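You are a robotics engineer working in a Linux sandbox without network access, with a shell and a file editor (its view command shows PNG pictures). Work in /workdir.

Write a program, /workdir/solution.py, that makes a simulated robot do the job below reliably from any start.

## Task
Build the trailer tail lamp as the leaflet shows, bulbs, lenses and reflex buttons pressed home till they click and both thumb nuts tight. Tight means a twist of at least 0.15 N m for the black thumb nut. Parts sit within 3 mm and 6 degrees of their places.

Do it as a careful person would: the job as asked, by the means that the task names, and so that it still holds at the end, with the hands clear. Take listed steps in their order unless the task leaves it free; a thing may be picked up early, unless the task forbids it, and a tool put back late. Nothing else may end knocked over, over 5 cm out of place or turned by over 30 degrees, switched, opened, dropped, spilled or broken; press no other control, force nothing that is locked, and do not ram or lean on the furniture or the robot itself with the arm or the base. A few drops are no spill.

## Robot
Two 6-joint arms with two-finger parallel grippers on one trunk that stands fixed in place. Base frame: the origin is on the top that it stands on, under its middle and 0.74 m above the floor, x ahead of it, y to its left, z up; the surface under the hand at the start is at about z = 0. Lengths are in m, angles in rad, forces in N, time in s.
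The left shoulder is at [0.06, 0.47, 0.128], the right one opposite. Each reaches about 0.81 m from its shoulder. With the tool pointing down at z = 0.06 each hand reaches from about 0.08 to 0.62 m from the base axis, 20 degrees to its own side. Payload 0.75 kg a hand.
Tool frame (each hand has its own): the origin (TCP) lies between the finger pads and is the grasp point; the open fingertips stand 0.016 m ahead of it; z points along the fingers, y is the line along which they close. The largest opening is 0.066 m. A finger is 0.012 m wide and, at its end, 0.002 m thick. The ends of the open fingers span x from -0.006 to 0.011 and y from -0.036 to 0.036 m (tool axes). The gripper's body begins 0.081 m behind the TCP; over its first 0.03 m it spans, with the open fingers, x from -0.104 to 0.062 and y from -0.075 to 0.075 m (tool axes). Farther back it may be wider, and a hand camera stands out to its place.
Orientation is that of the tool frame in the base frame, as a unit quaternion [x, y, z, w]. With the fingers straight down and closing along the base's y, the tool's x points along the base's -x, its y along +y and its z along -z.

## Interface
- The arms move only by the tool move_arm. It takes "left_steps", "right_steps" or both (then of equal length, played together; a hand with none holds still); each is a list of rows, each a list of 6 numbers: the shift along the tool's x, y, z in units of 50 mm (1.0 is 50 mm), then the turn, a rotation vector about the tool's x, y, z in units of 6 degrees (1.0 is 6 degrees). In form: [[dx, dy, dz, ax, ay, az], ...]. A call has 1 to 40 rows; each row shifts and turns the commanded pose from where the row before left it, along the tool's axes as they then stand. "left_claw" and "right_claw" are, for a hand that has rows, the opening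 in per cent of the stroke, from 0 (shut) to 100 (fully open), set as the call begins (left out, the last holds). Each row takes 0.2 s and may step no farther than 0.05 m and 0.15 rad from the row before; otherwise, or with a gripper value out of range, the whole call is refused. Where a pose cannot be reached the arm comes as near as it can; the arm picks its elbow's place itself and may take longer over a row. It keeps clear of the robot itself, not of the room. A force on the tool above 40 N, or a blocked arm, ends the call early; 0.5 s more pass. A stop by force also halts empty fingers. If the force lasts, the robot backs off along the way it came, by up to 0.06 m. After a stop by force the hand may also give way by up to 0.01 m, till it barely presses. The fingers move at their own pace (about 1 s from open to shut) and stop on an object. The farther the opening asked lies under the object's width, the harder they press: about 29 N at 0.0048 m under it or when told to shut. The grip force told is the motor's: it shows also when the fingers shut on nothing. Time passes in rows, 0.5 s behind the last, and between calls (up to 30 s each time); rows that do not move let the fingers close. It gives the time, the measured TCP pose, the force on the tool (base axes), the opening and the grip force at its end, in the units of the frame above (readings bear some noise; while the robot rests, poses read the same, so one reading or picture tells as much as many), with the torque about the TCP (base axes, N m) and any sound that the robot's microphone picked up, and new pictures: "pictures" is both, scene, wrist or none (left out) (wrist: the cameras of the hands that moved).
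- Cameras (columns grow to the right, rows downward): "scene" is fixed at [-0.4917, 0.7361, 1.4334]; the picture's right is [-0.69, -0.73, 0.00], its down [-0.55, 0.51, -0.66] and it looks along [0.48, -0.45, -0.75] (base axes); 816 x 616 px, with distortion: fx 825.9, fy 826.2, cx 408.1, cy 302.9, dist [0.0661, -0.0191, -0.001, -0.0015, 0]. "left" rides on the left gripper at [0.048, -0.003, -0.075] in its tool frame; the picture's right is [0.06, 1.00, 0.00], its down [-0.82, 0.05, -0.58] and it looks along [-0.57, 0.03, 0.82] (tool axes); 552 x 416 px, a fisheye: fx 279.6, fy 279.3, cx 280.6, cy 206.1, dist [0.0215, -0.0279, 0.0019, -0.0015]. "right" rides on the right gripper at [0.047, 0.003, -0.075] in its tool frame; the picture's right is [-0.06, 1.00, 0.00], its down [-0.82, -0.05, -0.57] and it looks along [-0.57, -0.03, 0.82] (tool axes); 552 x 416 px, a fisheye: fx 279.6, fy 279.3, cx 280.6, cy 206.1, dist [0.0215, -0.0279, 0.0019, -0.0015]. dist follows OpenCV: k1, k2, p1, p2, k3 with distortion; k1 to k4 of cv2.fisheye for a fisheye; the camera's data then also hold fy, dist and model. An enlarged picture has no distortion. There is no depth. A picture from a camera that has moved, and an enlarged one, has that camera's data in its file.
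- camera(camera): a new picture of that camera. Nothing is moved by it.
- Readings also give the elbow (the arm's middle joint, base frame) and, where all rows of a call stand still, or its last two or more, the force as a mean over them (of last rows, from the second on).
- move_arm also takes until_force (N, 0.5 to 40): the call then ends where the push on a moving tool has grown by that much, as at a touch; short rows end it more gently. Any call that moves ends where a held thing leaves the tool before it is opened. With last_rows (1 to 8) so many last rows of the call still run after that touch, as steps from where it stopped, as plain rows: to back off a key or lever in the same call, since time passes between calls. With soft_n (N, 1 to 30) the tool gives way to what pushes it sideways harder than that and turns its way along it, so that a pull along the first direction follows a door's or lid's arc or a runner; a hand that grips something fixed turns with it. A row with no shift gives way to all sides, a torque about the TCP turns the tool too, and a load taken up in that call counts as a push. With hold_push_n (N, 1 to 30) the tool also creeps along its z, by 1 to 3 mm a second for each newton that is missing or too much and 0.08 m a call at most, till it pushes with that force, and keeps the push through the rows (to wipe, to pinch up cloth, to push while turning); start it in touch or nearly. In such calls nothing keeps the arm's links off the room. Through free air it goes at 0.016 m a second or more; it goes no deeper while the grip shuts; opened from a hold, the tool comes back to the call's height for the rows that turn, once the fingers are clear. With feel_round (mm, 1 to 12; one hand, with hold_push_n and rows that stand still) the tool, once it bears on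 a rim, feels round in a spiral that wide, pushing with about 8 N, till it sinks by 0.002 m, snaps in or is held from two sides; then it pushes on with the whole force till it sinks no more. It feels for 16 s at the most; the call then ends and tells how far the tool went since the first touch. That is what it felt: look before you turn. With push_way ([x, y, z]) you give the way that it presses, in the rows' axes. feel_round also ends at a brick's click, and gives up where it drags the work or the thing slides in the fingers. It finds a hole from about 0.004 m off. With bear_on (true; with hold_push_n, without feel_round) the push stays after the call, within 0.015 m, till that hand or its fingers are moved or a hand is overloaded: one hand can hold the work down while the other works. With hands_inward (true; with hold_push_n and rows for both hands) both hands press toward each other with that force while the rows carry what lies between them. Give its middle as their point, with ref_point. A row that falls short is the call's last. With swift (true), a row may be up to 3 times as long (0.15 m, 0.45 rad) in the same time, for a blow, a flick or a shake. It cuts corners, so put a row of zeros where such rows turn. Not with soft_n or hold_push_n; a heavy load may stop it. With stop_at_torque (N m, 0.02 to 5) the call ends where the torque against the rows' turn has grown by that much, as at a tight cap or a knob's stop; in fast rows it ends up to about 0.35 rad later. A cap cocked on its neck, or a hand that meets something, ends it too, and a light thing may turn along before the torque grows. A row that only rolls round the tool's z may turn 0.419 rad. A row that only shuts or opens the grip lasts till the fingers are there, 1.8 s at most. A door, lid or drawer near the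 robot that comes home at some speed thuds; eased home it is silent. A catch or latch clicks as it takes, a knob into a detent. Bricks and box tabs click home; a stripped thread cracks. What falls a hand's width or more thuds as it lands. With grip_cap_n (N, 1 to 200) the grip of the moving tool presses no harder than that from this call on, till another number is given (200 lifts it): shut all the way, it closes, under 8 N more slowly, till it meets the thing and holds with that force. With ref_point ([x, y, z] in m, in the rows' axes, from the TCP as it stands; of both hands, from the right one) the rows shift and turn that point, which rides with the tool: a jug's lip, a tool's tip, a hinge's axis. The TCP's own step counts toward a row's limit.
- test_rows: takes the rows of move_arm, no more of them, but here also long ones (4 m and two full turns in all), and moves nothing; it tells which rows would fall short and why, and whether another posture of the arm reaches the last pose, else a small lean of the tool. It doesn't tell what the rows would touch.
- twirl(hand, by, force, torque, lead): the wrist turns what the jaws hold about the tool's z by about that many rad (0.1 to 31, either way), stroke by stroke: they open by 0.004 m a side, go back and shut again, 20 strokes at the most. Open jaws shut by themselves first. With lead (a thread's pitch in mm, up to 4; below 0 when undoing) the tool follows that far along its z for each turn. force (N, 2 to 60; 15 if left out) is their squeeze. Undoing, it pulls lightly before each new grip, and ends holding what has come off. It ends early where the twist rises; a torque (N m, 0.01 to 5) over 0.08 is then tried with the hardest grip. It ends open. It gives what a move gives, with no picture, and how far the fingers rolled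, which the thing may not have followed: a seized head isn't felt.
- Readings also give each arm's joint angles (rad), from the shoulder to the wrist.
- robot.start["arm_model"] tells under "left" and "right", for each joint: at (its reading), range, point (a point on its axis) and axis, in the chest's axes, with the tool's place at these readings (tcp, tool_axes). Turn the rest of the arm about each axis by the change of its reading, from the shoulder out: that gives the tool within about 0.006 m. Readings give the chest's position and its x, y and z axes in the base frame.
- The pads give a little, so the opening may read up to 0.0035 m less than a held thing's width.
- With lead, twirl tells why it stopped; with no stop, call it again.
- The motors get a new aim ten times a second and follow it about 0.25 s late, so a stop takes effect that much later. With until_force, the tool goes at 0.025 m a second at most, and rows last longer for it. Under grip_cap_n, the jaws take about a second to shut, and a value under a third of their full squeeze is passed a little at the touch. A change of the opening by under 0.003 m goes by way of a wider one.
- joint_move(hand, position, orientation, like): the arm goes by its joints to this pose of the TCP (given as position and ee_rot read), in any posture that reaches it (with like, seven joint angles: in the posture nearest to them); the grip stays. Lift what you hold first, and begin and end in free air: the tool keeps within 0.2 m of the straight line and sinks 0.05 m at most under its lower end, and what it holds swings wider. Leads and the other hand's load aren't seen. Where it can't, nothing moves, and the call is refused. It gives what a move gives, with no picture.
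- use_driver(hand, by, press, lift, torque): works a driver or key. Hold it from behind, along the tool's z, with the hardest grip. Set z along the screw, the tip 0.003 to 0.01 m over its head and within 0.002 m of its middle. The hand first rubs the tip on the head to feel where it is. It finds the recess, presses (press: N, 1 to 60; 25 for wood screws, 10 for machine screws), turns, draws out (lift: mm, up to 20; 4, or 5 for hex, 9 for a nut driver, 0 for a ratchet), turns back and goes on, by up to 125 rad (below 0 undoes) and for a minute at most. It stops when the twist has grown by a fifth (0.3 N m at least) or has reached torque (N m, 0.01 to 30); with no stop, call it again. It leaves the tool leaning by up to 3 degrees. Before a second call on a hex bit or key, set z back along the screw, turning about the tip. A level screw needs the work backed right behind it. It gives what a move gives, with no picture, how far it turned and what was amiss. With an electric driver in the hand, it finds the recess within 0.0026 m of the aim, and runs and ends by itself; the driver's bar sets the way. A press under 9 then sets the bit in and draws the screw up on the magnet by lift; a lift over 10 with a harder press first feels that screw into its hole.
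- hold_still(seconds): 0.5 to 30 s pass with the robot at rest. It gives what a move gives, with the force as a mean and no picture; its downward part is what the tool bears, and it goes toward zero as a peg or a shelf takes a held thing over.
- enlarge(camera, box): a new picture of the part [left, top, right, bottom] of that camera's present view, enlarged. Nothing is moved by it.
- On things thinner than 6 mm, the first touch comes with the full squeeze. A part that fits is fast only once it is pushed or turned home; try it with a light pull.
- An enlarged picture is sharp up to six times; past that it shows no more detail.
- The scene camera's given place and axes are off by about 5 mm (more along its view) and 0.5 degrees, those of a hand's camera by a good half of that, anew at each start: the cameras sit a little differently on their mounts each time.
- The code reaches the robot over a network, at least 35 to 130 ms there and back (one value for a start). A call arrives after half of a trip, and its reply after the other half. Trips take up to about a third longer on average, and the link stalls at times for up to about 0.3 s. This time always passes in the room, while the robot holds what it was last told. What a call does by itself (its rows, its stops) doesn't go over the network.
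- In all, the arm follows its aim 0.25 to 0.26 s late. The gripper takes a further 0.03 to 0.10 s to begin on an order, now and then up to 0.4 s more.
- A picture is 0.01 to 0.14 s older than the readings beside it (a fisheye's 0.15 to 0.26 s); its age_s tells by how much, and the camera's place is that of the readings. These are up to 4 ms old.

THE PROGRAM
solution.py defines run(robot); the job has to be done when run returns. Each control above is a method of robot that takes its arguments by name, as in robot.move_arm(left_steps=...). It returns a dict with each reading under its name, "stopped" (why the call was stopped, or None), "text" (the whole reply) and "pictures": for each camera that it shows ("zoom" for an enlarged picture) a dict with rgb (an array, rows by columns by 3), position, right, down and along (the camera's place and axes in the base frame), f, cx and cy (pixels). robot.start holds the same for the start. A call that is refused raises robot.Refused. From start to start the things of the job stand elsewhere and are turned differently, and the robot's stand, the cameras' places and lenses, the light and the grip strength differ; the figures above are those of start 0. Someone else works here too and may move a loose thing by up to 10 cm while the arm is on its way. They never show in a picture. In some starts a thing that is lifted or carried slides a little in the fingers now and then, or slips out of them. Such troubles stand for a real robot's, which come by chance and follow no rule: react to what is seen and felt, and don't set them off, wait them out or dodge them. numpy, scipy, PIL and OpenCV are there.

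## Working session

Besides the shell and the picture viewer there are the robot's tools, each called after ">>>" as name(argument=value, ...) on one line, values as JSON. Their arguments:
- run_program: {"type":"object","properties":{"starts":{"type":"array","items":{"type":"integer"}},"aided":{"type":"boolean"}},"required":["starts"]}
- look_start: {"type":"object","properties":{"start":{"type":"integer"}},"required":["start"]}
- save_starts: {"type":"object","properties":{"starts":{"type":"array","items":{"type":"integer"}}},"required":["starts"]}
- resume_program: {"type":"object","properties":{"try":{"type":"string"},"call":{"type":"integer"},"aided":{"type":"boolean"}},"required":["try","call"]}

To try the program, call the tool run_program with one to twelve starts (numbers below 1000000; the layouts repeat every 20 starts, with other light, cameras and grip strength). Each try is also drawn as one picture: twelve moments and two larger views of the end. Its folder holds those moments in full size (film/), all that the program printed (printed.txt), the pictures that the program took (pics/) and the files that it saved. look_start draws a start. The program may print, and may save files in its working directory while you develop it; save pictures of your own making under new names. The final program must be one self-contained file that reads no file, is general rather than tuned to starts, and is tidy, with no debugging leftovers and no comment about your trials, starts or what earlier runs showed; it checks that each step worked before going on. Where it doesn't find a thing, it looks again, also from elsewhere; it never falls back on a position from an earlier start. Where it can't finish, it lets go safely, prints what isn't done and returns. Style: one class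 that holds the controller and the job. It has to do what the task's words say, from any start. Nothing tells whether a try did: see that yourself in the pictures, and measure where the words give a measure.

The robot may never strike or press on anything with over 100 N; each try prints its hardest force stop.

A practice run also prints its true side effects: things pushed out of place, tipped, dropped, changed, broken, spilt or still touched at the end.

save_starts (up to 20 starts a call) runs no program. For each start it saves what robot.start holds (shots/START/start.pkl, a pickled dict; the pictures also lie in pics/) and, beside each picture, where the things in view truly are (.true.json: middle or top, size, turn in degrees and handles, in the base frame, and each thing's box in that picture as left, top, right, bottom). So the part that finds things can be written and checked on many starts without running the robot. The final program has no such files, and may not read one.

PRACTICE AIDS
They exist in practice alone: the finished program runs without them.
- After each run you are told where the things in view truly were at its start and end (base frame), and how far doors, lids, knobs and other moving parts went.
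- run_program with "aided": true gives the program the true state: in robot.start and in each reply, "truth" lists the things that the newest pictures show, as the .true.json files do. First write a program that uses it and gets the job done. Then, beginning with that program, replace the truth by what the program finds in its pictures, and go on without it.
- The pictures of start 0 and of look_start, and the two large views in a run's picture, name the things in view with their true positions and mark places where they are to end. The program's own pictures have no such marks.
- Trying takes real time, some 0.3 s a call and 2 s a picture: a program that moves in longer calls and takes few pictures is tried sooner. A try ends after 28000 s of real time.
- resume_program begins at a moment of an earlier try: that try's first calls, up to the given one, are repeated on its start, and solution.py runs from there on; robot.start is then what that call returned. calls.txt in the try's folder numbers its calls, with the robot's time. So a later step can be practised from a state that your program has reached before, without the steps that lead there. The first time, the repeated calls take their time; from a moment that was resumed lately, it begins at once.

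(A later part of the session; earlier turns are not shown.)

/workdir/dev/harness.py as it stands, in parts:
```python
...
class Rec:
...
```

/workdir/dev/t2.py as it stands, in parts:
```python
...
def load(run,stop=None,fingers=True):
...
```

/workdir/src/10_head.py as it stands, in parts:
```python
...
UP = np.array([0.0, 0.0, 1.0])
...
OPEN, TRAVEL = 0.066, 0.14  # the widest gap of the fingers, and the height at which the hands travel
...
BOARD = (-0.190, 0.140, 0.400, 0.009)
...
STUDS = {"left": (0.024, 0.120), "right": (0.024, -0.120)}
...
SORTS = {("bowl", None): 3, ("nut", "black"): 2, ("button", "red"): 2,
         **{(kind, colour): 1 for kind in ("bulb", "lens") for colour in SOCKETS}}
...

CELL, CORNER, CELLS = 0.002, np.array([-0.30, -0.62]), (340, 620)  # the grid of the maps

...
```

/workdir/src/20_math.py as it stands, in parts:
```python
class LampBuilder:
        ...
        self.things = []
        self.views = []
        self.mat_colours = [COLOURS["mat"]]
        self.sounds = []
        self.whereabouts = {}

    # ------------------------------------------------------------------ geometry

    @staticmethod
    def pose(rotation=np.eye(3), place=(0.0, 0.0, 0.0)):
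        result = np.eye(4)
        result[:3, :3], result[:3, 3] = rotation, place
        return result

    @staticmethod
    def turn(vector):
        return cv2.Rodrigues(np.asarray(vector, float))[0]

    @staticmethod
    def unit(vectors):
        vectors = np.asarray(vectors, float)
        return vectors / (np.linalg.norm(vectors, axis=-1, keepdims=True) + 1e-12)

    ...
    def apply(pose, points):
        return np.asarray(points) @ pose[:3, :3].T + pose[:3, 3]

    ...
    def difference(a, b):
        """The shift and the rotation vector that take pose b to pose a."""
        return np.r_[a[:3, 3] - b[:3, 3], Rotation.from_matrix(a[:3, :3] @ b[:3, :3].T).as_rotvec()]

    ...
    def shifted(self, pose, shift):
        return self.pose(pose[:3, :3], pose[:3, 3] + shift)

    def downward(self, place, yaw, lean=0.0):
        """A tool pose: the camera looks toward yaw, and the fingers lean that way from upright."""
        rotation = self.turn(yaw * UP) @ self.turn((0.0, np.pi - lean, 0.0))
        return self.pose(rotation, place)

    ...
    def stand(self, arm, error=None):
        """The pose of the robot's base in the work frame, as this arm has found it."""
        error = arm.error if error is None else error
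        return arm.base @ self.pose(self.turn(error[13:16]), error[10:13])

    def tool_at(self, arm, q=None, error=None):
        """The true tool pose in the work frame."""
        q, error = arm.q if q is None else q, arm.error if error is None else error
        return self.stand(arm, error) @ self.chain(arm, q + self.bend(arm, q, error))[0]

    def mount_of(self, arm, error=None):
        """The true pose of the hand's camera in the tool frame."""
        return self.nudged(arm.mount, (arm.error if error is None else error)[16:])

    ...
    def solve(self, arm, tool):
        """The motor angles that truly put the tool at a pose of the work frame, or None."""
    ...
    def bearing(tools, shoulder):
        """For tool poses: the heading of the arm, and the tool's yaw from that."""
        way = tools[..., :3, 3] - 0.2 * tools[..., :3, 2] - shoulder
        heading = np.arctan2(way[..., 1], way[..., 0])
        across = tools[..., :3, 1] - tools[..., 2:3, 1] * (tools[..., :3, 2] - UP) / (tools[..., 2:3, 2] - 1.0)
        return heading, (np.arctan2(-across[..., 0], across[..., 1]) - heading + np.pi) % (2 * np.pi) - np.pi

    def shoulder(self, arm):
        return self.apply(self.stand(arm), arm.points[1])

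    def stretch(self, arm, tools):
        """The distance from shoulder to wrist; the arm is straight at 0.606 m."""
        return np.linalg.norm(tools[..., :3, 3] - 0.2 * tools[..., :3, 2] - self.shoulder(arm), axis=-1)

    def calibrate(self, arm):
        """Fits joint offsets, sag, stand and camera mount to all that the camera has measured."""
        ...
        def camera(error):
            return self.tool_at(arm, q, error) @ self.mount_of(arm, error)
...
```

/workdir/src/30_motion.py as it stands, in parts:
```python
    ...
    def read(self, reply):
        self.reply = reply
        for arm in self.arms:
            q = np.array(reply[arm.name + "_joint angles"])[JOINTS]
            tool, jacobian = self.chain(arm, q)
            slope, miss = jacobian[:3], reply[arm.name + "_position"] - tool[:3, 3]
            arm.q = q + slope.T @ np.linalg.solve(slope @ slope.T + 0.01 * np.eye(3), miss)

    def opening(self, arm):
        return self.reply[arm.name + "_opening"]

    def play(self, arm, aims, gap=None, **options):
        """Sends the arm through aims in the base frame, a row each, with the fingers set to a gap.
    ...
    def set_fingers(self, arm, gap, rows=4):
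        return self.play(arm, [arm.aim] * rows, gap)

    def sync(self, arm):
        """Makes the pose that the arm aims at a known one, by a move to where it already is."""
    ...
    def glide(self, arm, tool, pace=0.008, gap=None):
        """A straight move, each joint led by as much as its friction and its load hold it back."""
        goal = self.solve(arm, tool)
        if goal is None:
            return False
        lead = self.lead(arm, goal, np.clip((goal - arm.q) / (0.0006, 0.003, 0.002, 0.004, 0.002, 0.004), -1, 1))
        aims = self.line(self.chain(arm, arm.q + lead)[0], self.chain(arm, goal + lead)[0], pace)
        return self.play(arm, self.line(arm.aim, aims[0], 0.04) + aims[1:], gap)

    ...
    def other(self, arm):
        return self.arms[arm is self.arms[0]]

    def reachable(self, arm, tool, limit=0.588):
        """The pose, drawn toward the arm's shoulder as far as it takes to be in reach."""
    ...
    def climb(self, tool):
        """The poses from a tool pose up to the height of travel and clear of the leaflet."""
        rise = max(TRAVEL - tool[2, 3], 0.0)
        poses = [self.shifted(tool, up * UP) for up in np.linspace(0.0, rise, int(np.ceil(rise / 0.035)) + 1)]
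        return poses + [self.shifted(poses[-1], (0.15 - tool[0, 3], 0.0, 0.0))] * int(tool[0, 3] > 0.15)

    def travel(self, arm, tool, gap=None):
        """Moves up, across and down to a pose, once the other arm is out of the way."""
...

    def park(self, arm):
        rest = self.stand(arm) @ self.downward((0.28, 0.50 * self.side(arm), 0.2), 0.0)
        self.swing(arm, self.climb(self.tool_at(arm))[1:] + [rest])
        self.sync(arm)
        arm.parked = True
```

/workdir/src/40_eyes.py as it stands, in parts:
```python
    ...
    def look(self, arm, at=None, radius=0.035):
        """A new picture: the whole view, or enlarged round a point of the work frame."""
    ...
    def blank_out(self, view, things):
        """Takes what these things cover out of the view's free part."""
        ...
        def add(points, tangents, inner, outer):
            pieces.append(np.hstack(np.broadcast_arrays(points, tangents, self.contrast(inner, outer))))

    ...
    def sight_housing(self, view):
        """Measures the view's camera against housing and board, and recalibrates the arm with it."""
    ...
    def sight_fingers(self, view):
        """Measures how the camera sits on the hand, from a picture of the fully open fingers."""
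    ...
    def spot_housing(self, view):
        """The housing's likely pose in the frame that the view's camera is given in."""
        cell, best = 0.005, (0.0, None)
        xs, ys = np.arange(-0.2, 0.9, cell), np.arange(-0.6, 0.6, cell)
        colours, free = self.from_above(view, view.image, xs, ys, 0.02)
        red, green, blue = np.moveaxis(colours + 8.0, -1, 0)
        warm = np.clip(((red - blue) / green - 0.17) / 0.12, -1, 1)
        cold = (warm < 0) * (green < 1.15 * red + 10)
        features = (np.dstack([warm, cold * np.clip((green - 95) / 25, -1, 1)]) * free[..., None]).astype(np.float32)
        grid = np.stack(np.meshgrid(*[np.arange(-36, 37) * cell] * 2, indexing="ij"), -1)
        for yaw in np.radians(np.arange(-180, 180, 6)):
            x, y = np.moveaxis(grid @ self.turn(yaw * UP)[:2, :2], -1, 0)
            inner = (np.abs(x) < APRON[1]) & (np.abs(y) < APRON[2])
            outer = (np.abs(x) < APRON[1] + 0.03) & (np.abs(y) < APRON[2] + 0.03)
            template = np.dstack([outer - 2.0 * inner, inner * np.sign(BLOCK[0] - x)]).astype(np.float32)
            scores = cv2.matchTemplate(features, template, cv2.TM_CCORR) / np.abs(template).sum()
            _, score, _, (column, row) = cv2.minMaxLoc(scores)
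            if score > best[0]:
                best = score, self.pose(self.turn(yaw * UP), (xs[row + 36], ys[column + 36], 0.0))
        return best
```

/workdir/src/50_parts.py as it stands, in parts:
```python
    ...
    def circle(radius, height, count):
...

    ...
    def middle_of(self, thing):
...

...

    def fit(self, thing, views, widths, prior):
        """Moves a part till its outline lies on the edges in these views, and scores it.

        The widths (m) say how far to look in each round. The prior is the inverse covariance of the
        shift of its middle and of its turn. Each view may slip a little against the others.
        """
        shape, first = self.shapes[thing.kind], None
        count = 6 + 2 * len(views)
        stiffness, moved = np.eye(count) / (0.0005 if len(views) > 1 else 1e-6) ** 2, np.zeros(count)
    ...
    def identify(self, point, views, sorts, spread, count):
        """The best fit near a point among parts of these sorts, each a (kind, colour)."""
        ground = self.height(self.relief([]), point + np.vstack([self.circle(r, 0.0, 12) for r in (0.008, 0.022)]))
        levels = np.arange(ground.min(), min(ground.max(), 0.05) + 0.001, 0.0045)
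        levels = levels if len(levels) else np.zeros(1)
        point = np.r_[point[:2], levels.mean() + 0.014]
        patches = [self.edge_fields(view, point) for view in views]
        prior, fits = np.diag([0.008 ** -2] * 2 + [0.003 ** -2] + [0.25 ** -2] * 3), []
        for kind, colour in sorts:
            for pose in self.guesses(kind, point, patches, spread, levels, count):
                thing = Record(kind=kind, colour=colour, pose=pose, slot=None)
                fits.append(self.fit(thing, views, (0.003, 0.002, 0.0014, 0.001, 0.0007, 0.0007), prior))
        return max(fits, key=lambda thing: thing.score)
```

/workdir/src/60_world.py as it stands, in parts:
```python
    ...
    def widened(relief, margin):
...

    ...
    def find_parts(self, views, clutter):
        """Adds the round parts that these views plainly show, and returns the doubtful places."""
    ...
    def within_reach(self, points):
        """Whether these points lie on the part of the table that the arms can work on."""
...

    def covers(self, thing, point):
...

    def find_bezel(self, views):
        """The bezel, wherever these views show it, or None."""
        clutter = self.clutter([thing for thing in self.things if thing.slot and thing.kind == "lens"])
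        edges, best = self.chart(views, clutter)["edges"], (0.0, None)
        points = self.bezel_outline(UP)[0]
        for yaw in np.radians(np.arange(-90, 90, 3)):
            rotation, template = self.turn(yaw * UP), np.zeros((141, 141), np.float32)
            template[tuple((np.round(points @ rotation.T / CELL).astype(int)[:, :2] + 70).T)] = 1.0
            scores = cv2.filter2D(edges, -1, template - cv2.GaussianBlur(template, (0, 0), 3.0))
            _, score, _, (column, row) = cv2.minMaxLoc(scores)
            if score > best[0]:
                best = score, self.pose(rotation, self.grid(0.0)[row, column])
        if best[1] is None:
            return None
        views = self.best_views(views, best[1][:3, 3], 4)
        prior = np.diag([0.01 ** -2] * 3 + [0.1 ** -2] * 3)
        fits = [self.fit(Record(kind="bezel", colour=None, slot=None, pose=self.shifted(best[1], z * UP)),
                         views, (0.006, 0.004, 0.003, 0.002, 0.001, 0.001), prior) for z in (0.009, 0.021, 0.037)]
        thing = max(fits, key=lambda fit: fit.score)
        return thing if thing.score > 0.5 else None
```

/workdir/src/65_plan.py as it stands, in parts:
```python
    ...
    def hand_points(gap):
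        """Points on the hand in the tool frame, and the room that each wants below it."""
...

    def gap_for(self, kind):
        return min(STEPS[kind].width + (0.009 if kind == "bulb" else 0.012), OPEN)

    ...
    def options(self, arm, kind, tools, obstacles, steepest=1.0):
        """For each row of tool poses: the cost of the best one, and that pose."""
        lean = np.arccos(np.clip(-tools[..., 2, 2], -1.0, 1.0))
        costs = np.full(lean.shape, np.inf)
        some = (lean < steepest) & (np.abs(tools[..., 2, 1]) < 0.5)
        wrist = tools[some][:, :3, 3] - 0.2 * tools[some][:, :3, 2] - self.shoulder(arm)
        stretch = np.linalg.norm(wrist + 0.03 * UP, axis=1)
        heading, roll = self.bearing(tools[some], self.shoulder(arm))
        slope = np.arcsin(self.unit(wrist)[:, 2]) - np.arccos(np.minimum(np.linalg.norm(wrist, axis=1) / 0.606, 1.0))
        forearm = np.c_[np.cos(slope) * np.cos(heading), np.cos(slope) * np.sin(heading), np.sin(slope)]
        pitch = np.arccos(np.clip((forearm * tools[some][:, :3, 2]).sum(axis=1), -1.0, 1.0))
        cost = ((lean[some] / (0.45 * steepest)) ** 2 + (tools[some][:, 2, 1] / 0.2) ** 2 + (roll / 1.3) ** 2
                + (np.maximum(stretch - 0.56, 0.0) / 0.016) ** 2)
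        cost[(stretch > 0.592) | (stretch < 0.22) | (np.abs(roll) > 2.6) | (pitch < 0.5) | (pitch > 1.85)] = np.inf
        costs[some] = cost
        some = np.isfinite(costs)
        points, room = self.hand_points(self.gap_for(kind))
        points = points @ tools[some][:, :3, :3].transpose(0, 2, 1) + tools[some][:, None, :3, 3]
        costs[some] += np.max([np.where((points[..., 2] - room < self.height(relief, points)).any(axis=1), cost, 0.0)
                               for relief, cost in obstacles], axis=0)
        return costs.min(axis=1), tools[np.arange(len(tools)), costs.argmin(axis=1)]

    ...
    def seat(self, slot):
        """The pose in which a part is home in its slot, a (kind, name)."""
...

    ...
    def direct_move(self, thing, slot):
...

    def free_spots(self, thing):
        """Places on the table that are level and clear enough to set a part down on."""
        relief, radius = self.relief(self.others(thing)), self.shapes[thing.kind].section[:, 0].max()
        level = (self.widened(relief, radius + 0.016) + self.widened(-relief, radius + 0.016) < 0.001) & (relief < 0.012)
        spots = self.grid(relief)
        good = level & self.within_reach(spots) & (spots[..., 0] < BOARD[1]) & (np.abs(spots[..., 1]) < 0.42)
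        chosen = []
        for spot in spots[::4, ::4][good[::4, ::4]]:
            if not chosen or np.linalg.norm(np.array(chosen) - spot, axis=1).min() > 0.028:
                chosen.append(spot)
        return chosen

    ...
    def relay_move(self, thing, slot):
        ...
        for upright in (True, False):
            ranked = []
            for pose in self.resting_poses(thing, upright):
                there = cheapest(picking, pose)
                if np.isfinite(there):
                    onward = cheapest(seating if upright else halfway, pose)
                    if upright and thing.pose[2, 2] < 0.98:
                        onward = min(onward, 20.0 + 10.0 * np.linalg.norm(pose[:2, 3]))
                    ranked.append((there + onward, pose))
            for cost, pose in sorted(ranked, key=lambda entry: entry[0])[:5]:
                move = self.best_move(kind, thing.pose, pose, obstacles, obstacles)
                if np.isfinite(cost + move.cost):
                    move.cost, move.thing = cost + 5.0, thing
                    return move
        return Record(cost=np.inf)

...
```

```bash
cd /workdir; python3 - <<'E'
def sub(f,a,b):
    s=open(f).read(); assert s.count(a)==1,(f,a); open(f,'w').write(s.replace(a,b))
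p='src/65_plan.py'
sub(p,"stretch = np.linalg.norm(wrist + 0.03 * UP, axis=1)","stretch = np.linalg.norm(wrist + max(0.03, STEPS[kind].entry - STEPS[kind].home + 0.01) * UP, axis=1)")
sub(p,'''(np.maximum(stretch - 0.56, 0.0) / 0.016) ** 2)
        cost[(stretch > 0.592) | (stretch < 0.22) | (np.abs(roll) > 2.6) | (pitch < 0.5) | (pitch > 1.85)] = np.inf''','''(np.maximum(stretch - 0.56, 0.0) / 0.016) ** 2 + (np.maximum(0.3 - radius, 0.0) / 0.05) ** 2)
        cost[(stretch > 0.592) | (radius < 0.14) | (np.abs(roll) > 2.6) | (pitch < 0.5) | (pitch > 1.85)] = np.inf''')
sub(p,"        heading, roll = self.bearing(tools[some], self.shoulder(arm))","        radius = np.hypot(wrist[:, 0], wrist[:, 1])\n        heading, roll = self.bearing(tools[some], self.shoulder(arm))")
sub(p,'''        good = level & self.within_reach(spots) & (spots[..., 0] < BOARD[1]) & (np.abs(spots[..., 1]) < 0.42)
''','''        x, y, _ = np.moveaxis(spots - self.stand(self.arms[0])[:3, 3], -1, 0)
        good = level & (x > 0.13) & (np.hypot(x, y) > 0.16) & (np.abs(y) < 0.4) & (spots[..., 0] < BOARD[1])
''')
sub(p,"ranked.append((there + onward, pose))","ranked.append((there + onward + 3.0 * np.linalg.norm(pose[:2, 3]), pose))")
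sub(p,'''    def gap_for(self, kind):''','''    def is_clear(self, tool, relief, room):
        points = self.apply(tool, self.hand_points(OPEN)[0])
        return (points[:, 2] - room > self.height(relief, points)).all()

    def gap_for(self, kind):''')
m='src/30_motion.py'
sub(m,"        goal = self.solve(arm, tool)\n","        goal = self.solve(arm, self.reachable(arm, tool, 0.595))\n")
sub(m,'''    def park(self, arm):
        rest = self.stand(arm) @ self.downward((0.28, 0.50 * self.side(arm), 0.2), 0.0)
        self.swing(arm, self.climb(self.tool_at(arm))[1:] + [rest])''','''    def park(self, arm):
        rest = self.stand(arm) @ self.downward((0.28, 0.50 * self.side(arm), 0.2), 0.0)
        self.swing(arm, (self.climb(self.tool_at(arm))[1:] if arm.sightings else []) + [rest])''')
e='src/40_eyes.py'
sub(e,"xs, ys = np.arange(-0.2, 0.9, cell), np.arange(-0.6, 0.6, cell)","xs, ys = (middle + np.arange(-0.55, 0.6, cell) for middle in view.camera[:2, 3])")
q='src/50_parts.py'
sub(q,'''    def fit(self, thing, views, widths, prior):''','''    @staticmethod
    def prior(shifts, turns, axes=np.eye(3)):
        """The inverse covariance of a pose that is unsure by so much along and about these axes."""
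        both = np.kron(np.eye(2), axes)
        return both @ np.diag(np.r_[shifts, turns] ** -2.0) @ both.T

    def fit(self, thing, views, widths, prior):''')
sub(q,"prior, fits = np.diag([0.008 ** -2] * 2 + [0.003 ** -2] + [0.25 ** -2] * 3), []","prior, fits = self.prior((0.008, 0.008, 0.003), [0.25] * 3), []")
sub('src/60_world.py',"prior = np.diag([0.01 ** -2] * 3 + [0.1 ** -2] * 3)","prior = self.prior([0.01] * 3, [0.1] * 3)")
sub('src/10_head.py','''CELL, CORNER''','''# Where the left hand stops to survey its half of the table: x, y, z and yaw in degrees.
SURVEY = [(0.0, 0.08, 0.15, -45), (0.0, 0.11, 0.135, -100), (0.0, 0.06, 0.12, 20), (-0.14, 0.08, 0.17, 0),
          (-0.14, 0.30, 0.17, 0), (-0.04, 0.36, 0.17, 0), (-0.04, 0.20, 0.17, 0), (0.09, 0.10, 0.17, 0),
          (0.08, 0.33, 0.17, 0), (0.19, 0.31, 0.17, 0), (0.0, 0.36, 0.16, -90)]

CELL, CORNER''')
E
cat > src/70_job.py <<'E'

    # ------------------------------------------------------------------ getting to know the work

    def find_housing(self, arm):
        """Ties the arm to the work frame by a first good picture of the housing."""
        places = [(0.27, 0.03), (0.35, 0.05), (0.2, 0.1), (0.27, 0.2), (0.42, 0.15)]
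        places = [(x, y * self.side(arm), 0.21) for x, y in places]
        if self.other(arm).sightings:
            places.insert(0, self.apply(np.linalg.inv(self.stand(self.other(arm))), (0.0, 0.0, 0.19)))
        self.park(self.other(arm))
        for place in places:
            arm.base = np.eye(4)
            self.calibrate(arm)
            self.swing(arm, [self.reachable(arm, self.downward(place, 0.0), 0.575)], OPEN)
            view = self.look(arm)
            score, housing = self.spot_housing(view)
            if score > 0.25:
                arm.base = np.linalg.inv(housing)
                view.camera = arm.base @ view.camera
                self.calibrate(arm)
                if self.sight_housing(view):
                    return view
        raise RuntimeError("the housing is not to be seen")

    def tour(self, arm, shift=(0.0, 0.0, 0.0)):
        """Yields whole pictures of the arm's half of the table."""
        side = self.side(arm)
        for x, y, z, yaw in SURVEY:
            tool = self.downward(np.add((x, y * side, z), shift), np.radians(yaw) * side)
            if self.travel(arm, self.reachable(arm, tool, 0.575), OPEN):
                yield self.look(arm)

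    def get_bearings(self):
        """Calibrates each arm against the housing while it surveys the table, and takes stock."""
        views = []
        for arm in self.arms:
            self.sync(arm)
        for arm in self.arms:
            views.append(self.find_housing(arm))
            sighted = False
            for view in self.tour(arm):
                self.sight_housing(view)
                views.append(view)
                if not sighted and abs(view.camera[1, 3]) > 0.15:
                    sighted = self.sight_fingers(self.look(arm, self.apply(self.tool_at(arm), 0.005 * UP), 0.043))
        for view in views:
            view.camera = self.tool_at(view.arm, view.q) @ self.mount_of(view.arm)
        self.fit(self.leaflet, views, (0.015, 0.01, 0.005, 0.003, 0.002), self.prior((0.01, 0.01, 0.001), (1e-4, 1e-4, 0.04)))
        self.take_stock(views)

    def missing(self):
        """The sorts of which fewer are known than the lamp needs."""
        known = [(thing.kind, thing.colour) for thing in self.things]
        return [sort for sort, count in {**SORTS, ("bezel", None): 1}.items() if known.count(sort) < count]

    def take_stock(self, views, thorough=False):
        """Adds what these views show; while a part is missing, doubtful places get a closer look."""
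        if ("bezel", None) in self.missing():
            self.things += filter(None, [self.find_bezel(views)])
        clutter = self.widened(self.relief(self.things, 0.0), -0.0) if thorough else self.clutter(self.things)
        for guess in self.find_parts(views, clutter)[:8 if thorough else 4]:
            sorts, point = [sort for sort in self.missing() if sort in SORTS], self.middle_of(guess)
            if sorts and not any(self.covers(thing, point) for thing in self.things):
                thing = self.inspect(self.nearest_arm(point), point, sorts, 0.014)
                if thing and not any(self.covers(other, self.middle_of(thing)) for other in self.things):
                    self.things.append(thing)

    def nearest_arm(self, point):
        return min(self.arms, key=lambda arm: np.linalg.norm(point - self.shoulder(arm)))

    def outlooks(self, arm, point, back, turns):
        """For each turn from the arm's heading that is clear: a pose from which to look at a point."""
        way, relief, found = point - self.shoulder(arm), self.widened(self.relief(self.things), 0.02), {}
        for turn in turns:
            yaw = np.arctan2(way[1], way[0]) + turn
            place = (point[0] - back * np.cos(yaw), point[1] - back * np.sin(yaw), TRAVEL)
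            tool = self.reachable(arm, self.downward(place, yaw), 0.575)
            if self.is_clear(tool, relief, 0.02) and self.solve(arm, tool) is not None:
                found[turn] = tool
        return found

    def views_of(self, arm, point, radius):
        """Two pictures of a point from different sides; enlarged ones if a radius is given."""
        tools = self.outlooks(arm, point, 0.06, (-1.4, -0.7, 0.0, 0.7, 1.4))
        turns = min(itertools.combinations(tools, 2), default=tools,
                    key=lambda pair: 3 * abs(pair[1] - pair[0] - 1.4) + abs(sum(pair)))
        views = []
        for turn in turns:
            self.travel(arm, tools[turn], OPEN)
            views.append(self.look(arm, point, radius) if radius else self.look(arm))
        return views

    def inspect(self, arm, point, sorts, spread):
        """The part of one of these sorts that a close look shows near a point, or None."""
        views = self.views_of(arm, point, 0.045)
        thing = self.identify(point, views, sorts, spread, 8) if views else None
        return thing if thing and thing.score > 0.58 else None

    def measure(self, arm, thing):
        """Measures a loose part anew from close by. Tells whether it is still there."""
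        if thing.kind == "bezel":
            views = self.views_of(arm, thing.pose[:3, 3], None)
            self.fit(thing, views, (0.004, 0.002, 0.001, 0.001), self.prior([0.004] * 3, [0.03] * 3))
            return thing.score > 0.5
        found = self.inspect(arm, self.middle_of(thing), [(thing.kind, thing.colour)], 0.012)
        if found:
            thing.pose = found.pose
        return bool(found)

    def forget(self, thing):
        """Strikes a thing that is no longer where it was from the list."""
        self.things = [other for other in self.things if other is not thing]
        self.whereabouts[thing.kind, thing.colour] = self.middle_of(thing)

    def search(self):
        """Looks for missing parts: round the places where they were last, then all over the table."""
        for sort in self.missing():
            if sort in self.missing() and sort in self.whereabouts:
                point, views = self.whereabouts.pop(sort) * (1, 1, 0), []
                arm = self.nearest_arm(point)
                for back, turns in ((0.09, (-1.2, 0.0, 1.2)), (0.0, (0.6, -0.6)), (-0.06, (0.0,))):
                    for tool in self.outlooks(arm, point, back, turns).values():
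                        self.travel(arm, self.shifted(tool, 0.025 * UP), OPEN)
                        views.append(self.look(arm))
                if views:
                    self.take_stock(views)
        for thorough, shift in ((False, (-0.03, 0.0, 0.01)), (True, (0.0, 0.03, 0.015)), (True, (-0.05, -0.03, 0.02))):
            if self.missing():
                self.take_stock([view for arm in self.arms for view in self.tour(arm, shift)], thorough)

    def sight_lamp(self, arm, tool):
        """Measures where the housing stands, from a little behind a pose over it; it is loose."""
        back = self.unit(tool[:3, 0] * (1, 1, 0))
        for behind, height in ((0.04, TRAVEL), (0.08, TRAVEL + 0.03), (0.0, TRAVEL + 0.07)):
            self.travel(arm, self.shifted(tool, behind * back + (height - tool[2, 3]) * UP))
            self.check_hold(arm)
            view = self.look(arm)
            first = self.housing.pose if height == TRAVEL else self.spot_housing(view)[1]
            self.blank_out(view, self.things if height == TRAVEL else filter(None, [arm.held]))
            level = self.pose(self.turn(np.arctan2(first[1, 0], first[0, 0]) * UP), first[:3, 3] * (1, 1, 0))
            reaches = (0.012, 0.008) * (height > TRAVEL) + (0.005, 0.003, 0.002, 0.001, 0.001)
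            housing = self.fit(Record(kind="housing", pose=level), [view], reaches,
                               self.prior((0.005, 0.005, 0.0005), (0.001, 0.001, 0.04)))
            if housing.score > 0.5:
                for thing in self.things:
                    if thing.slot:
                        thing.pose = housing.pose @ np.linalg.inv(self.housing.pose) @ thing.pose
                self.housing = housing
                return
        raise RuntimeError("the housing is not to be seen")
E
cat > src/80_act.py <<'E'

    # ------------------------------------------------------------------ handling parts

    def lower(self, arm, tool, heights, way=UP):
        """Glides toward a pose by these stages, unless it is held up. Returns the height it is left at."""
        correction = np.zeros(3)
        for height in heights:
            self.glide(arm, self.shifted(tool, height * way + correction))
            miss = self.difference(self.tool_at(arm), tool)[:3]
            if miss @ way - height > 0.0042 and height < 0.03:
                break
        return miss @ way

    def check_hold(self, arm):
        """Makes sure that a part that the arm carries is still between its fingers."""
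        thing = arm.held
        if thing:
            thing.pose = self.tool_at(arm) @ arm.grip
            if self.opening(arm) < 0.4 * STEPS[thing.kind].width:
                arm.held = None
                self.forget(thing)
                raise LookupError(f"the {thing.kind} has slipped out of the fingers")

    def check_grip(self, arm):
        """Measures how a held part lies between the fingers."""
        self.check_hold(arm)
        thing, tool = arm.held, self.tool_at(arm)
        if thing.kind == "bezel":
            view, turns = self.look(arm), (0.01, 0.05, 0.03)
        else:
            view, turns = self.look(arm, self.middle_of(thing), 0.015 + 0.7 * STEPS[thing.kind].width), (0.01, 0.1, 0.01)
        fits = [self.fit(Record(kind=thing.kind, colour=thing.colour, pose=self.shifted(thing.pose, slide * tool[:3, 2])),
                         [view], (0.003, 0.002, 0.0014, 0.001, 0.0007, 0.0007),
                         self.prior((0.002, 0.0003, 0.002), turns, tool[:3, :3])) for slide in (0.0, 0.004, -0.004, 0.008)]
        best = max(fits, key=lambda fit: fit.edges + 0.03 * (fit is fits[0]))
        if best.edges > 0.45:
            thing.pose, arm.grip = best.pose, np.linalg.inv(tool) @ best.pose

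    def pick(self, move):
        """Takes a part up, after a last look from just above it."""
        arm, thing, step = move.arm, move.thing, STEPS[move.thing.kind]
        way = self.unit(UP - move.pick[2, 1] * move.pick[:3, 1])
        self.travel(arm, self.shifted(move.pick, 0.07 * way), self.gap_for(thing.kind))
        self.lower(arm, move.pick, (0.047, 0.037), way)
        grip = np.linalg.inv(move.pick) @ thing.pose
        view = self.look(arm) if thing.kind == "bezel" else self.look(arm, self.middle_of(thing), 0.04)
        self.fit(thing, [view], (0.003, 0.002, 0.001, 0.0007, 0.0007), self.prior((0.002, 0.002, 0.0007), [0.015] * 3))
        if thing.score < 0.45:
            self.forget(thing)
            raise LookupError(f"the {thing.kind} is no longer where it was")
        tool = thing.pose @ np.linalg.inv(grip)
        height = self.lower(arm, tool, (0.022, 0.009, 0.0), way)
        if height > 0.002:
            height = self.lower(arm, tool, (-0.0005,), way)
        if height < 0.004:
            self.set_fingers(arm, 0.0, 6)
        if abs(self.opening(arm) - step.width + 0.001) > 0.003 or height >= 0.004:
            self.let_go(arm, thing.kind, way)
            self.forget(thing)
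            raise LookupError(f"the fingers have missed the {thing.kind}")
        grip = np.linalg.inv(self.tool_at(arm)) @ thing.pose
        squared = self.turn((np.arcsin(grip[1, 2]) * self.unit(np.cross((0, 1, 0), grip[:3, 2])))) @ grip[:3, :3]
        pads = self.apply(grip, step.hold * UP) * (1, 0, 1)
        arm.held, arm.grip = thing, self.pose(squared, pads - step.hold * squared[:, 2])
        self.glide(arm, self.shifted(self.tool_at(arm), 0.045 * way), 0.012)
        self.check_hold(arm)

    def let_go(self, arm, kind, way=UP):
        """Takes the load off the hand, opens it and draws it up."""
        self.glide(arm, self.tool_at(arm))
        self.set_fingers(arm, self.gap_for(kind), 3)
        arm.held = None
        self.glide(arm, self.shifted(self.tool_at(arm), 0.04 * way), 0.01)

    def aligned(self, arm, tool, end):
        """The tool pose nearest to this one that brings the held part to an end pose."""
        part = (tool @ arm.grip)[:3, :3]
        across = np.cross(part[:, 2], end[:3, 2])
        part = self.turn(np.arctan2(np.linalg.norm(across), part[:, 2] @ end[:3, 2]) * self.unit(across)) @ part
        if arm.held.kind == "bezel":
            part = end[:3, :3] @ self.turn(np.pi * (part[:, 0] @ end[:3, 0] < 0) * UP)
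        return self.pose(part, end[:3, 3]) @ np.linalg.inv(arm.grip)

    def set_down(self, move):
        """Stands or lays the held part on the table."""
        arm, thing = move.arm, move.arm.held
        self.travel(arm, self.shifted(move.put, 0.07 * UP))
        self.check_grip(arm)
        tool = self.aligned(arm, move.put, move.end)
        self.lower(arm, tool, (0.04, 0.02, 0.007, -0.0015))
        self.check_hold(arm)
        self.let_go(arm, thing.kind)

    def clicked(self):
        return any("snap" in sound or "click" in sound for sound in self.sounds)

    def press(self, arm, tool, depths):
        """Pushes down past a pose, deeper and deeper, till a click is heard."""
        for depth in depths:
            if self.clicked() or self.reply[arm.name + "_wrist_force"][2] > 30.0:
                break
            self.glide(arm, self.shifted(tool, -depth * UP), 0.003)
        return self.clicked()

    def push_home(self, arm, thing, tool):
        """Presses a part that sits in its slot with the tips of the shut fingers."""
        top = self.apply(self.seat(thing.slot), 2 * self.shapes[thing.kind].middle)
        tips = [tool[:3, :3] @ (x, 0.0, 0.016) for x in (-0.0017, 0.0085)]
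        tool = self.pose(tool[:3, :3], top - np.mean(tips, axis=0) + abs(tips[0][2] - tips[1][2]) / 2 * UP)
        self.glide(arm, self.shifted(tool, 0.03 * UP))
        self.set_fingers(arm, 0.0, 5)
        self.lower(arm, tool, (0.018, 0.008, 0.0))
        self.press(arm, tool, np.arange(0.003, 0.017, 0.0025))
        self.glide(arm, self.shifted(tool, 0.03 * UP))

    def insert(self, move):
        """Brings the held part into its slot and home. Tells whether it went in."""
        arm, thing, step = move.arm, move.thing, STEPS[move.thing.kind]
        entry = step.entry - step.home
        for aside in np.vstack([np.zeros((2, 3)), self.circle(0.0012, 0.0, 4)]):
            self.sight_lamp(arm, move.put)
            self.check_grip(arm)
            tool = self.shifted(self.aligned(arm, move.put, self.seat(move.slot)), aside)
            self.glide(arm, self.shifted(tool, (0.092 - step.home) * UP), 0.02)
            above = [height for height in (entry + 0.026, entry + 0.013, entry + 0.004) if height < 0.09 - step.home]
            self.sounds = []
            height = self.lower(arm, tool, above + list(np.arange(entry - 0.005, 0.001, -0.006)) + [-0.002])
            self.check_hold(arm)
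            if height < 0.0035:
                break
            self.glide(arm, self.shifted(tool, (entry + 0.025) * UP))
        else:
            return False
        if step.clicks:
            self.press(arm, tool, (0.004, 0.006, 0.008))
        self.let_go(arm, thing.kind)
        thing.slot, thing.pose = move.slot, self.seat(move.slot)
        if step.clicks and not self.clicked():
            self.push_home(arm, thing, tool)
        thing.done = thing.kind != "nut" and (self.clicked() or not step.clicks)
        return True

    # ------------------------------------------------------------------ the thumb nuts

    def roll(self, arm, angle, pace, gap, wait, **options):
        """Sets the fingers, waits so many rows for them, and rolls the hand about its axis."""
        angles = np.linspace(0.0, angle, int(abs(angle) / pace) + 2)[1:]
        aims = [arm.aim] * wait + [arm.aim @ self.pose(self.turn(part * UP)) for part in angles]
        return self.play(arm, aims, gap, **options)

    def tighten(self, nut):
        """Runs a nut down its stud by short strokes that keep the fingers off the lens, till it is tight."""
        arm, swing, gap = self.nearest_arm(nut.pose[:3, 3]), 1.1, STEPS["nut"].width + 0.006

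        def over_nut(foot):
            yaw = np.arctan2(*self.housing.pose[1::-1, 0]) - self.side(arm) * np.pi / 2 + swing / 2
            return self.downward(self.apply(self.housing.pose, (*STUDS[nut.slot[1]], foot + 0.020)), yaw)

        self.sight_lamp(arm, over_nut(0.0))
        self.set_fingers(arm, gap + 0.003, 1)
        self.lower(arm, over_nut(STEPS["nut"].home), (0.05, 0.033, 0.02, 0.008, 0.0))
        for stroke in range(60):
            if stroke < 6:
                self.set_fingers(arm, 0.0, 3)
                self.glide(arm, self.shifted(self.tool_at(arm), -0.0015 * UP))
            whole = self.roll(arm, swing, 0.16, 0.0, 3 * (stroke >= 6), stop_at_torque=0.2)
            twist = self.reply[arm.name + "_torque"][2]
            if not whole or abs(self.opening(arm) - STEPS["nut"].width) > 0.004:
                nut.done = twist > 0.19
                break
            now = self.tool_at(arm)
            self.glide(arm, now)
            self.roll(arm, -swing, 0.3, gap, 2)
            height = over_nut(max(STEPS["nut"].home - 0.00016 * stroke, 0.0422))[2, 3] - self.tool_at(arm)[2, 3]
            if abs(height) > 0.0018:
                self.glide(arm, self.shifted(self.tool_at(arm), height * UP))
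        self.let_go(arm, "nut")

    # ------------------------------------------------------------------ the job

    def open_slots(self):
        """The slots that are not done yet, in the leaflet's order."""
        done = [thing.slot for thing in self.things if thing.slot and thing.done]
        return [(kind, name) for kind, step in STEPS.items() for name in step.places if (kind, name) not in done]

    def next_move(self, slots):
        """The best move toward filling one of these slots."""
        pairs = [(thing, slot) for thing in self.things for slot in slots
                 if thing.kind == slot[0] and not thing.slot and (thing.colour == slot[1] or thing.kind not in ("bulb", "lens"))]
        pairs.sort(key=lambda pair: (min(self.direct_move(*pair).cost, 10.0),
                                     np.linalg.norm(pair[0].pose[:3, 3] - self.seat(pair[1])[:3, 3])))
        for thing, slot in pairs:
            if not self.measure(self.nearest_arm(thing.pose[:3, 3]), thing):
                self.forget(thing)
                raise LookupError(f"the {thing.kind} is no longer where it was")
            move = self.plan(thing, slot)
            if move:
                return move
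        raise RuntimeError(f"no {slots[0][0]} can be taken")

    def advance(self):
        """Does the next thing that the job needs."""
        if self.missing():
            self.search()
        slots = self.open_slots()
        slots = [slot for slot in slots if slot[0] == slots[0][0]]
        for thing in self.things:
            if thing.slot in slots:
                if thing.kind == "nut":
                    return self.tighten(thing)
                raise RuntimeError(f"the {thing.kind} does not click")
        move = self.next_move(slots)
        self.pick(move)
        if not move.slot:
            self.set_down(move)
        elif not self.insert(move):
            raise RuntimeError(f"the {move.thing.kind} does not go in")

    def run(self):
        try:
            self.get_bearings()
            for _ in range(60):
                if not self.open_slots():
                    break
                try:
                    self.advance()
                except LookupError as trouble:
                    print(f"Trying again: {trouble}.")
        except RuntimeError as trouble:
            print(f"Giving up: {trouble}.")
        for arm in self.arms:
            if not arm.parked:
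                self.park(arm)
        print("Not done:", self.open_slots())
E
sed -i 's/self.widened(self.relief(self.things, 0.0), -0.0)/self.relief(self.things, 0.0)/' src/70_job.py
sed -i '/        self.views = \[\]/d' src/20_math.py
cat > dev/trace.py <<'E'
"dev wrapper: prints what the builder does, and saves checkpoints"
import sys,time,pickle,os
import numpy as np
from types import SimpleNamespace as Record
from harness import *
def fmt(v): return '['+' '.join('%.1f'%x for x in v)+']'
def traced(cls):
    class T(cls):
        def n(s): return s.n0+len(s.robot.calls)
        def say(s,*a): print(s.n(),*a,flush=True)
        def nm(s,t): return '%s/%s'%(t.kind,t.colour)
        def where(s,t): return fmt(s.middle_of(t)*1000)+' t%.0f'%np.degrees(np.arccos(np.clip(t.pose[2,2],-1,1)))
        def checkpoint(s):
            d={k:v for k,v in s.__dict__.items() if k not in('robot','shapes')}
            for a in s.arms: a.lens=Record(focus=a.lens.focus,middle=a.lens.middle,dist=a.lens.dist,rgb=np.zeros(a.lens.rgb.shape[:2]+(0,)))
            pickle.dump((s.robot.start['arm_model'],d),open('ck%d.pkl'%s.n(),'wb'))
        def advance(s):
            s.checkpoint(); s.say('== advance',s.open_slots()[0],'t=%.0f'%s.reply['time_s'],'real %.0f'%(time.time()-s.t0)); return super().advance()
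        def call(s,c,**k):
            r=super().call(c,**k)
            if r.get('heard'): s.say('  HEARD',r['heard'])
            if r.get('stopped'): s.say('  STOPPED',r['stopped'][:150])
            if c=='move_arm' and 'out of reach' in r['text']: s.say('  SHORT',[l for l in r['text'].split('\n') if 'out of reach' in l][0][:200])
            return r
        def take_stock(s,views,*a):
            n=list(s.things); super().take_stock(views,*a)
            s.say('stock',len(views),'views;',', '.join('%s %s %.2f'%(s.nm(t),s.where(t),t.score) for t in s.things if not any(t is u for u in n)),'; missing',s.missing())
        def identify(s,*a):
            s.last=super().identify(*a); return s.last
        def inspect(s,arm,p,sorts,spread):
            r=super().inspect(arm,p,sorts,spread); t=s.last; s.say('  inspect',arm.name,fmt(p*1000),'->',s.nm(t),s.where(t),'%.2f'%t.score,'' if r else 'REJECTED'); return r
        def plan(s,t,slot):
            m=super().plan(t,slot)
            if m is None: s.say('  NO PLAN',s.nm(t),slot); return m
            f=lambda T:'lean %.0f roll %.0f str %.3f'%(np.degrees(np.arccos(-T[2,2])),np.degrees(s.bearing(T,s.shoulder(m.arm))[1]),s.stretch(m.arm,T))
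            s.say('  plan',s.nm(t),slot[1],m.arm.name,'%.1f'%m.cost,f(m.pick),'->','SEAT' if m.slot else 'spot '+fmt(m.end[:3,3]*1000)+' t%.0f'%np.degrees(np.arccos(m.end[2,2])),f(m.put)); return m
        def pick(s,m):
            p=s.middle_of(m.thing); s.picking=(m.thing,p)
            super().pick(m); s.say('  picked, opening',s.opening(m.arm))
        def lower(s,arm,tool,heights,*a,**k):
            if getattr(s,'picking',None) and heights[0]<0.03:
                t,p=s.picking; s.picking=None; s.say('  last look',fmt((s.middle_of(t)-p)*1000),'%.2f'%t.score)
            s.stages=[]; s.goal=tool
            try: r=super().lower(arm,tool,heights,*a,**k)
            finally: st,s.stages=s.stages,None
            s.say('  lower',' '.join(st)); return r
        def press(s,arm,tool,depths):
            s.stages=[]; s.goal=tool
            r=super().press(arm,tool,depths); st,s.stages=s.stages,None
            if st: s.say('  press',' '.join(st),r)
            return r
        def glide(s,arm,tool,*a,**k):
            r=super().glide(arm,tool,*a,**k)
            if getattr(s,'stages',None) is not None:
                d=s.difference(s.tool_at(arm),s.goal)*1000; s.stages.append('%.0f:(%.1f %.1f %.1f F%.0f)'%((tool[2,3]-s.goal[2,3])*1000,*d[:3],s.reply[arm.name+'_wrist_force'][2]))
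            return r
        def fit(s,*a):
            r=super().fit(*a); s.fits=getattr(s,'fits',[])[-5:]+[r]; return r
        def check_grip(s,arm):
            g=arm.grip; super().check_grip(arm); h=np.array([0,0,STEPS[arm.held.kind].hold])
            s.say('  grip',fmt(s.apply(g,h)*1000),'moved',fmt((s.apply(arm.grip,h)-s.apply(g,h))*1000),fmt(np.degrees(s.difference(arm.grip,g)[3:])),' '.join('%.2f'%f.edges for f in s.fits[-4:]))
        def sight_lamp(s,arm,tool):
            n=s.n(); super().sight_lamp(arm,tool); d=s.difference(s.housing.pose,np.eye(4)); s.say('  lamp',fmt(d[:3]*1000),'yaw %.2f'%np.degrees(d[5]),'%.2f'%s.housing.score)
        def roll(s,arm,angle,*a,**k):
            q=arm.q[5]; r=super().roll(arm,angle,*a,**k)
            if angle>0: s.say('  roll %.2f'%(arm.q[5]-q),fmt(s.tool_at(arm)[:3,3]*1000),'F',fmt(s.reply[arm.name+'_wrist_force']),'T',s.reply[arm.name+'_torque'][2],s.opening(arm))
            return r
    global STEPS
    STEPS=cls.run.__globals__['STEPS']
    return T
def start(cls,robot,resume=None):
    T=traced(cls)
    if resume is None:
        b=T(Rec(robot)); b.n0=0
    else:
        run,n=resume; model,d=pickle.load(open(f'/workdir/runs/{run}/ck{n}.pkl','rb'))
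        b=T(Record(start=pickle.load(open(f'/workdir/runs/{run}/start.pkl','rb')))); st=b.robot.start
        b.__dict__.update(d); b.robot=Rec(robot); b.robot.start=st; b.n0=n; b.get_bearings=lambda:None
        b.checkpoint=lambda:None if b.n()==n else T.checkpoint(b)
    pickle.dump(b.robot.start,open('start.pkl','wb'))
    b.t0=time.time(); return b
E
sed -i "s/if k not in('robot','shapes')}/if k not in('robot','shapes','get_bearings','checkpoint')}/" dev/trace.py; mv dev/trace.py dev/tracer.py
cat > exp/w.py <<'E'
def run(robot):
    import tracer; tracer.start(LampBuilder,robot).run()
E
./mk.sh exp/w.py
```

```text
(no output)
```

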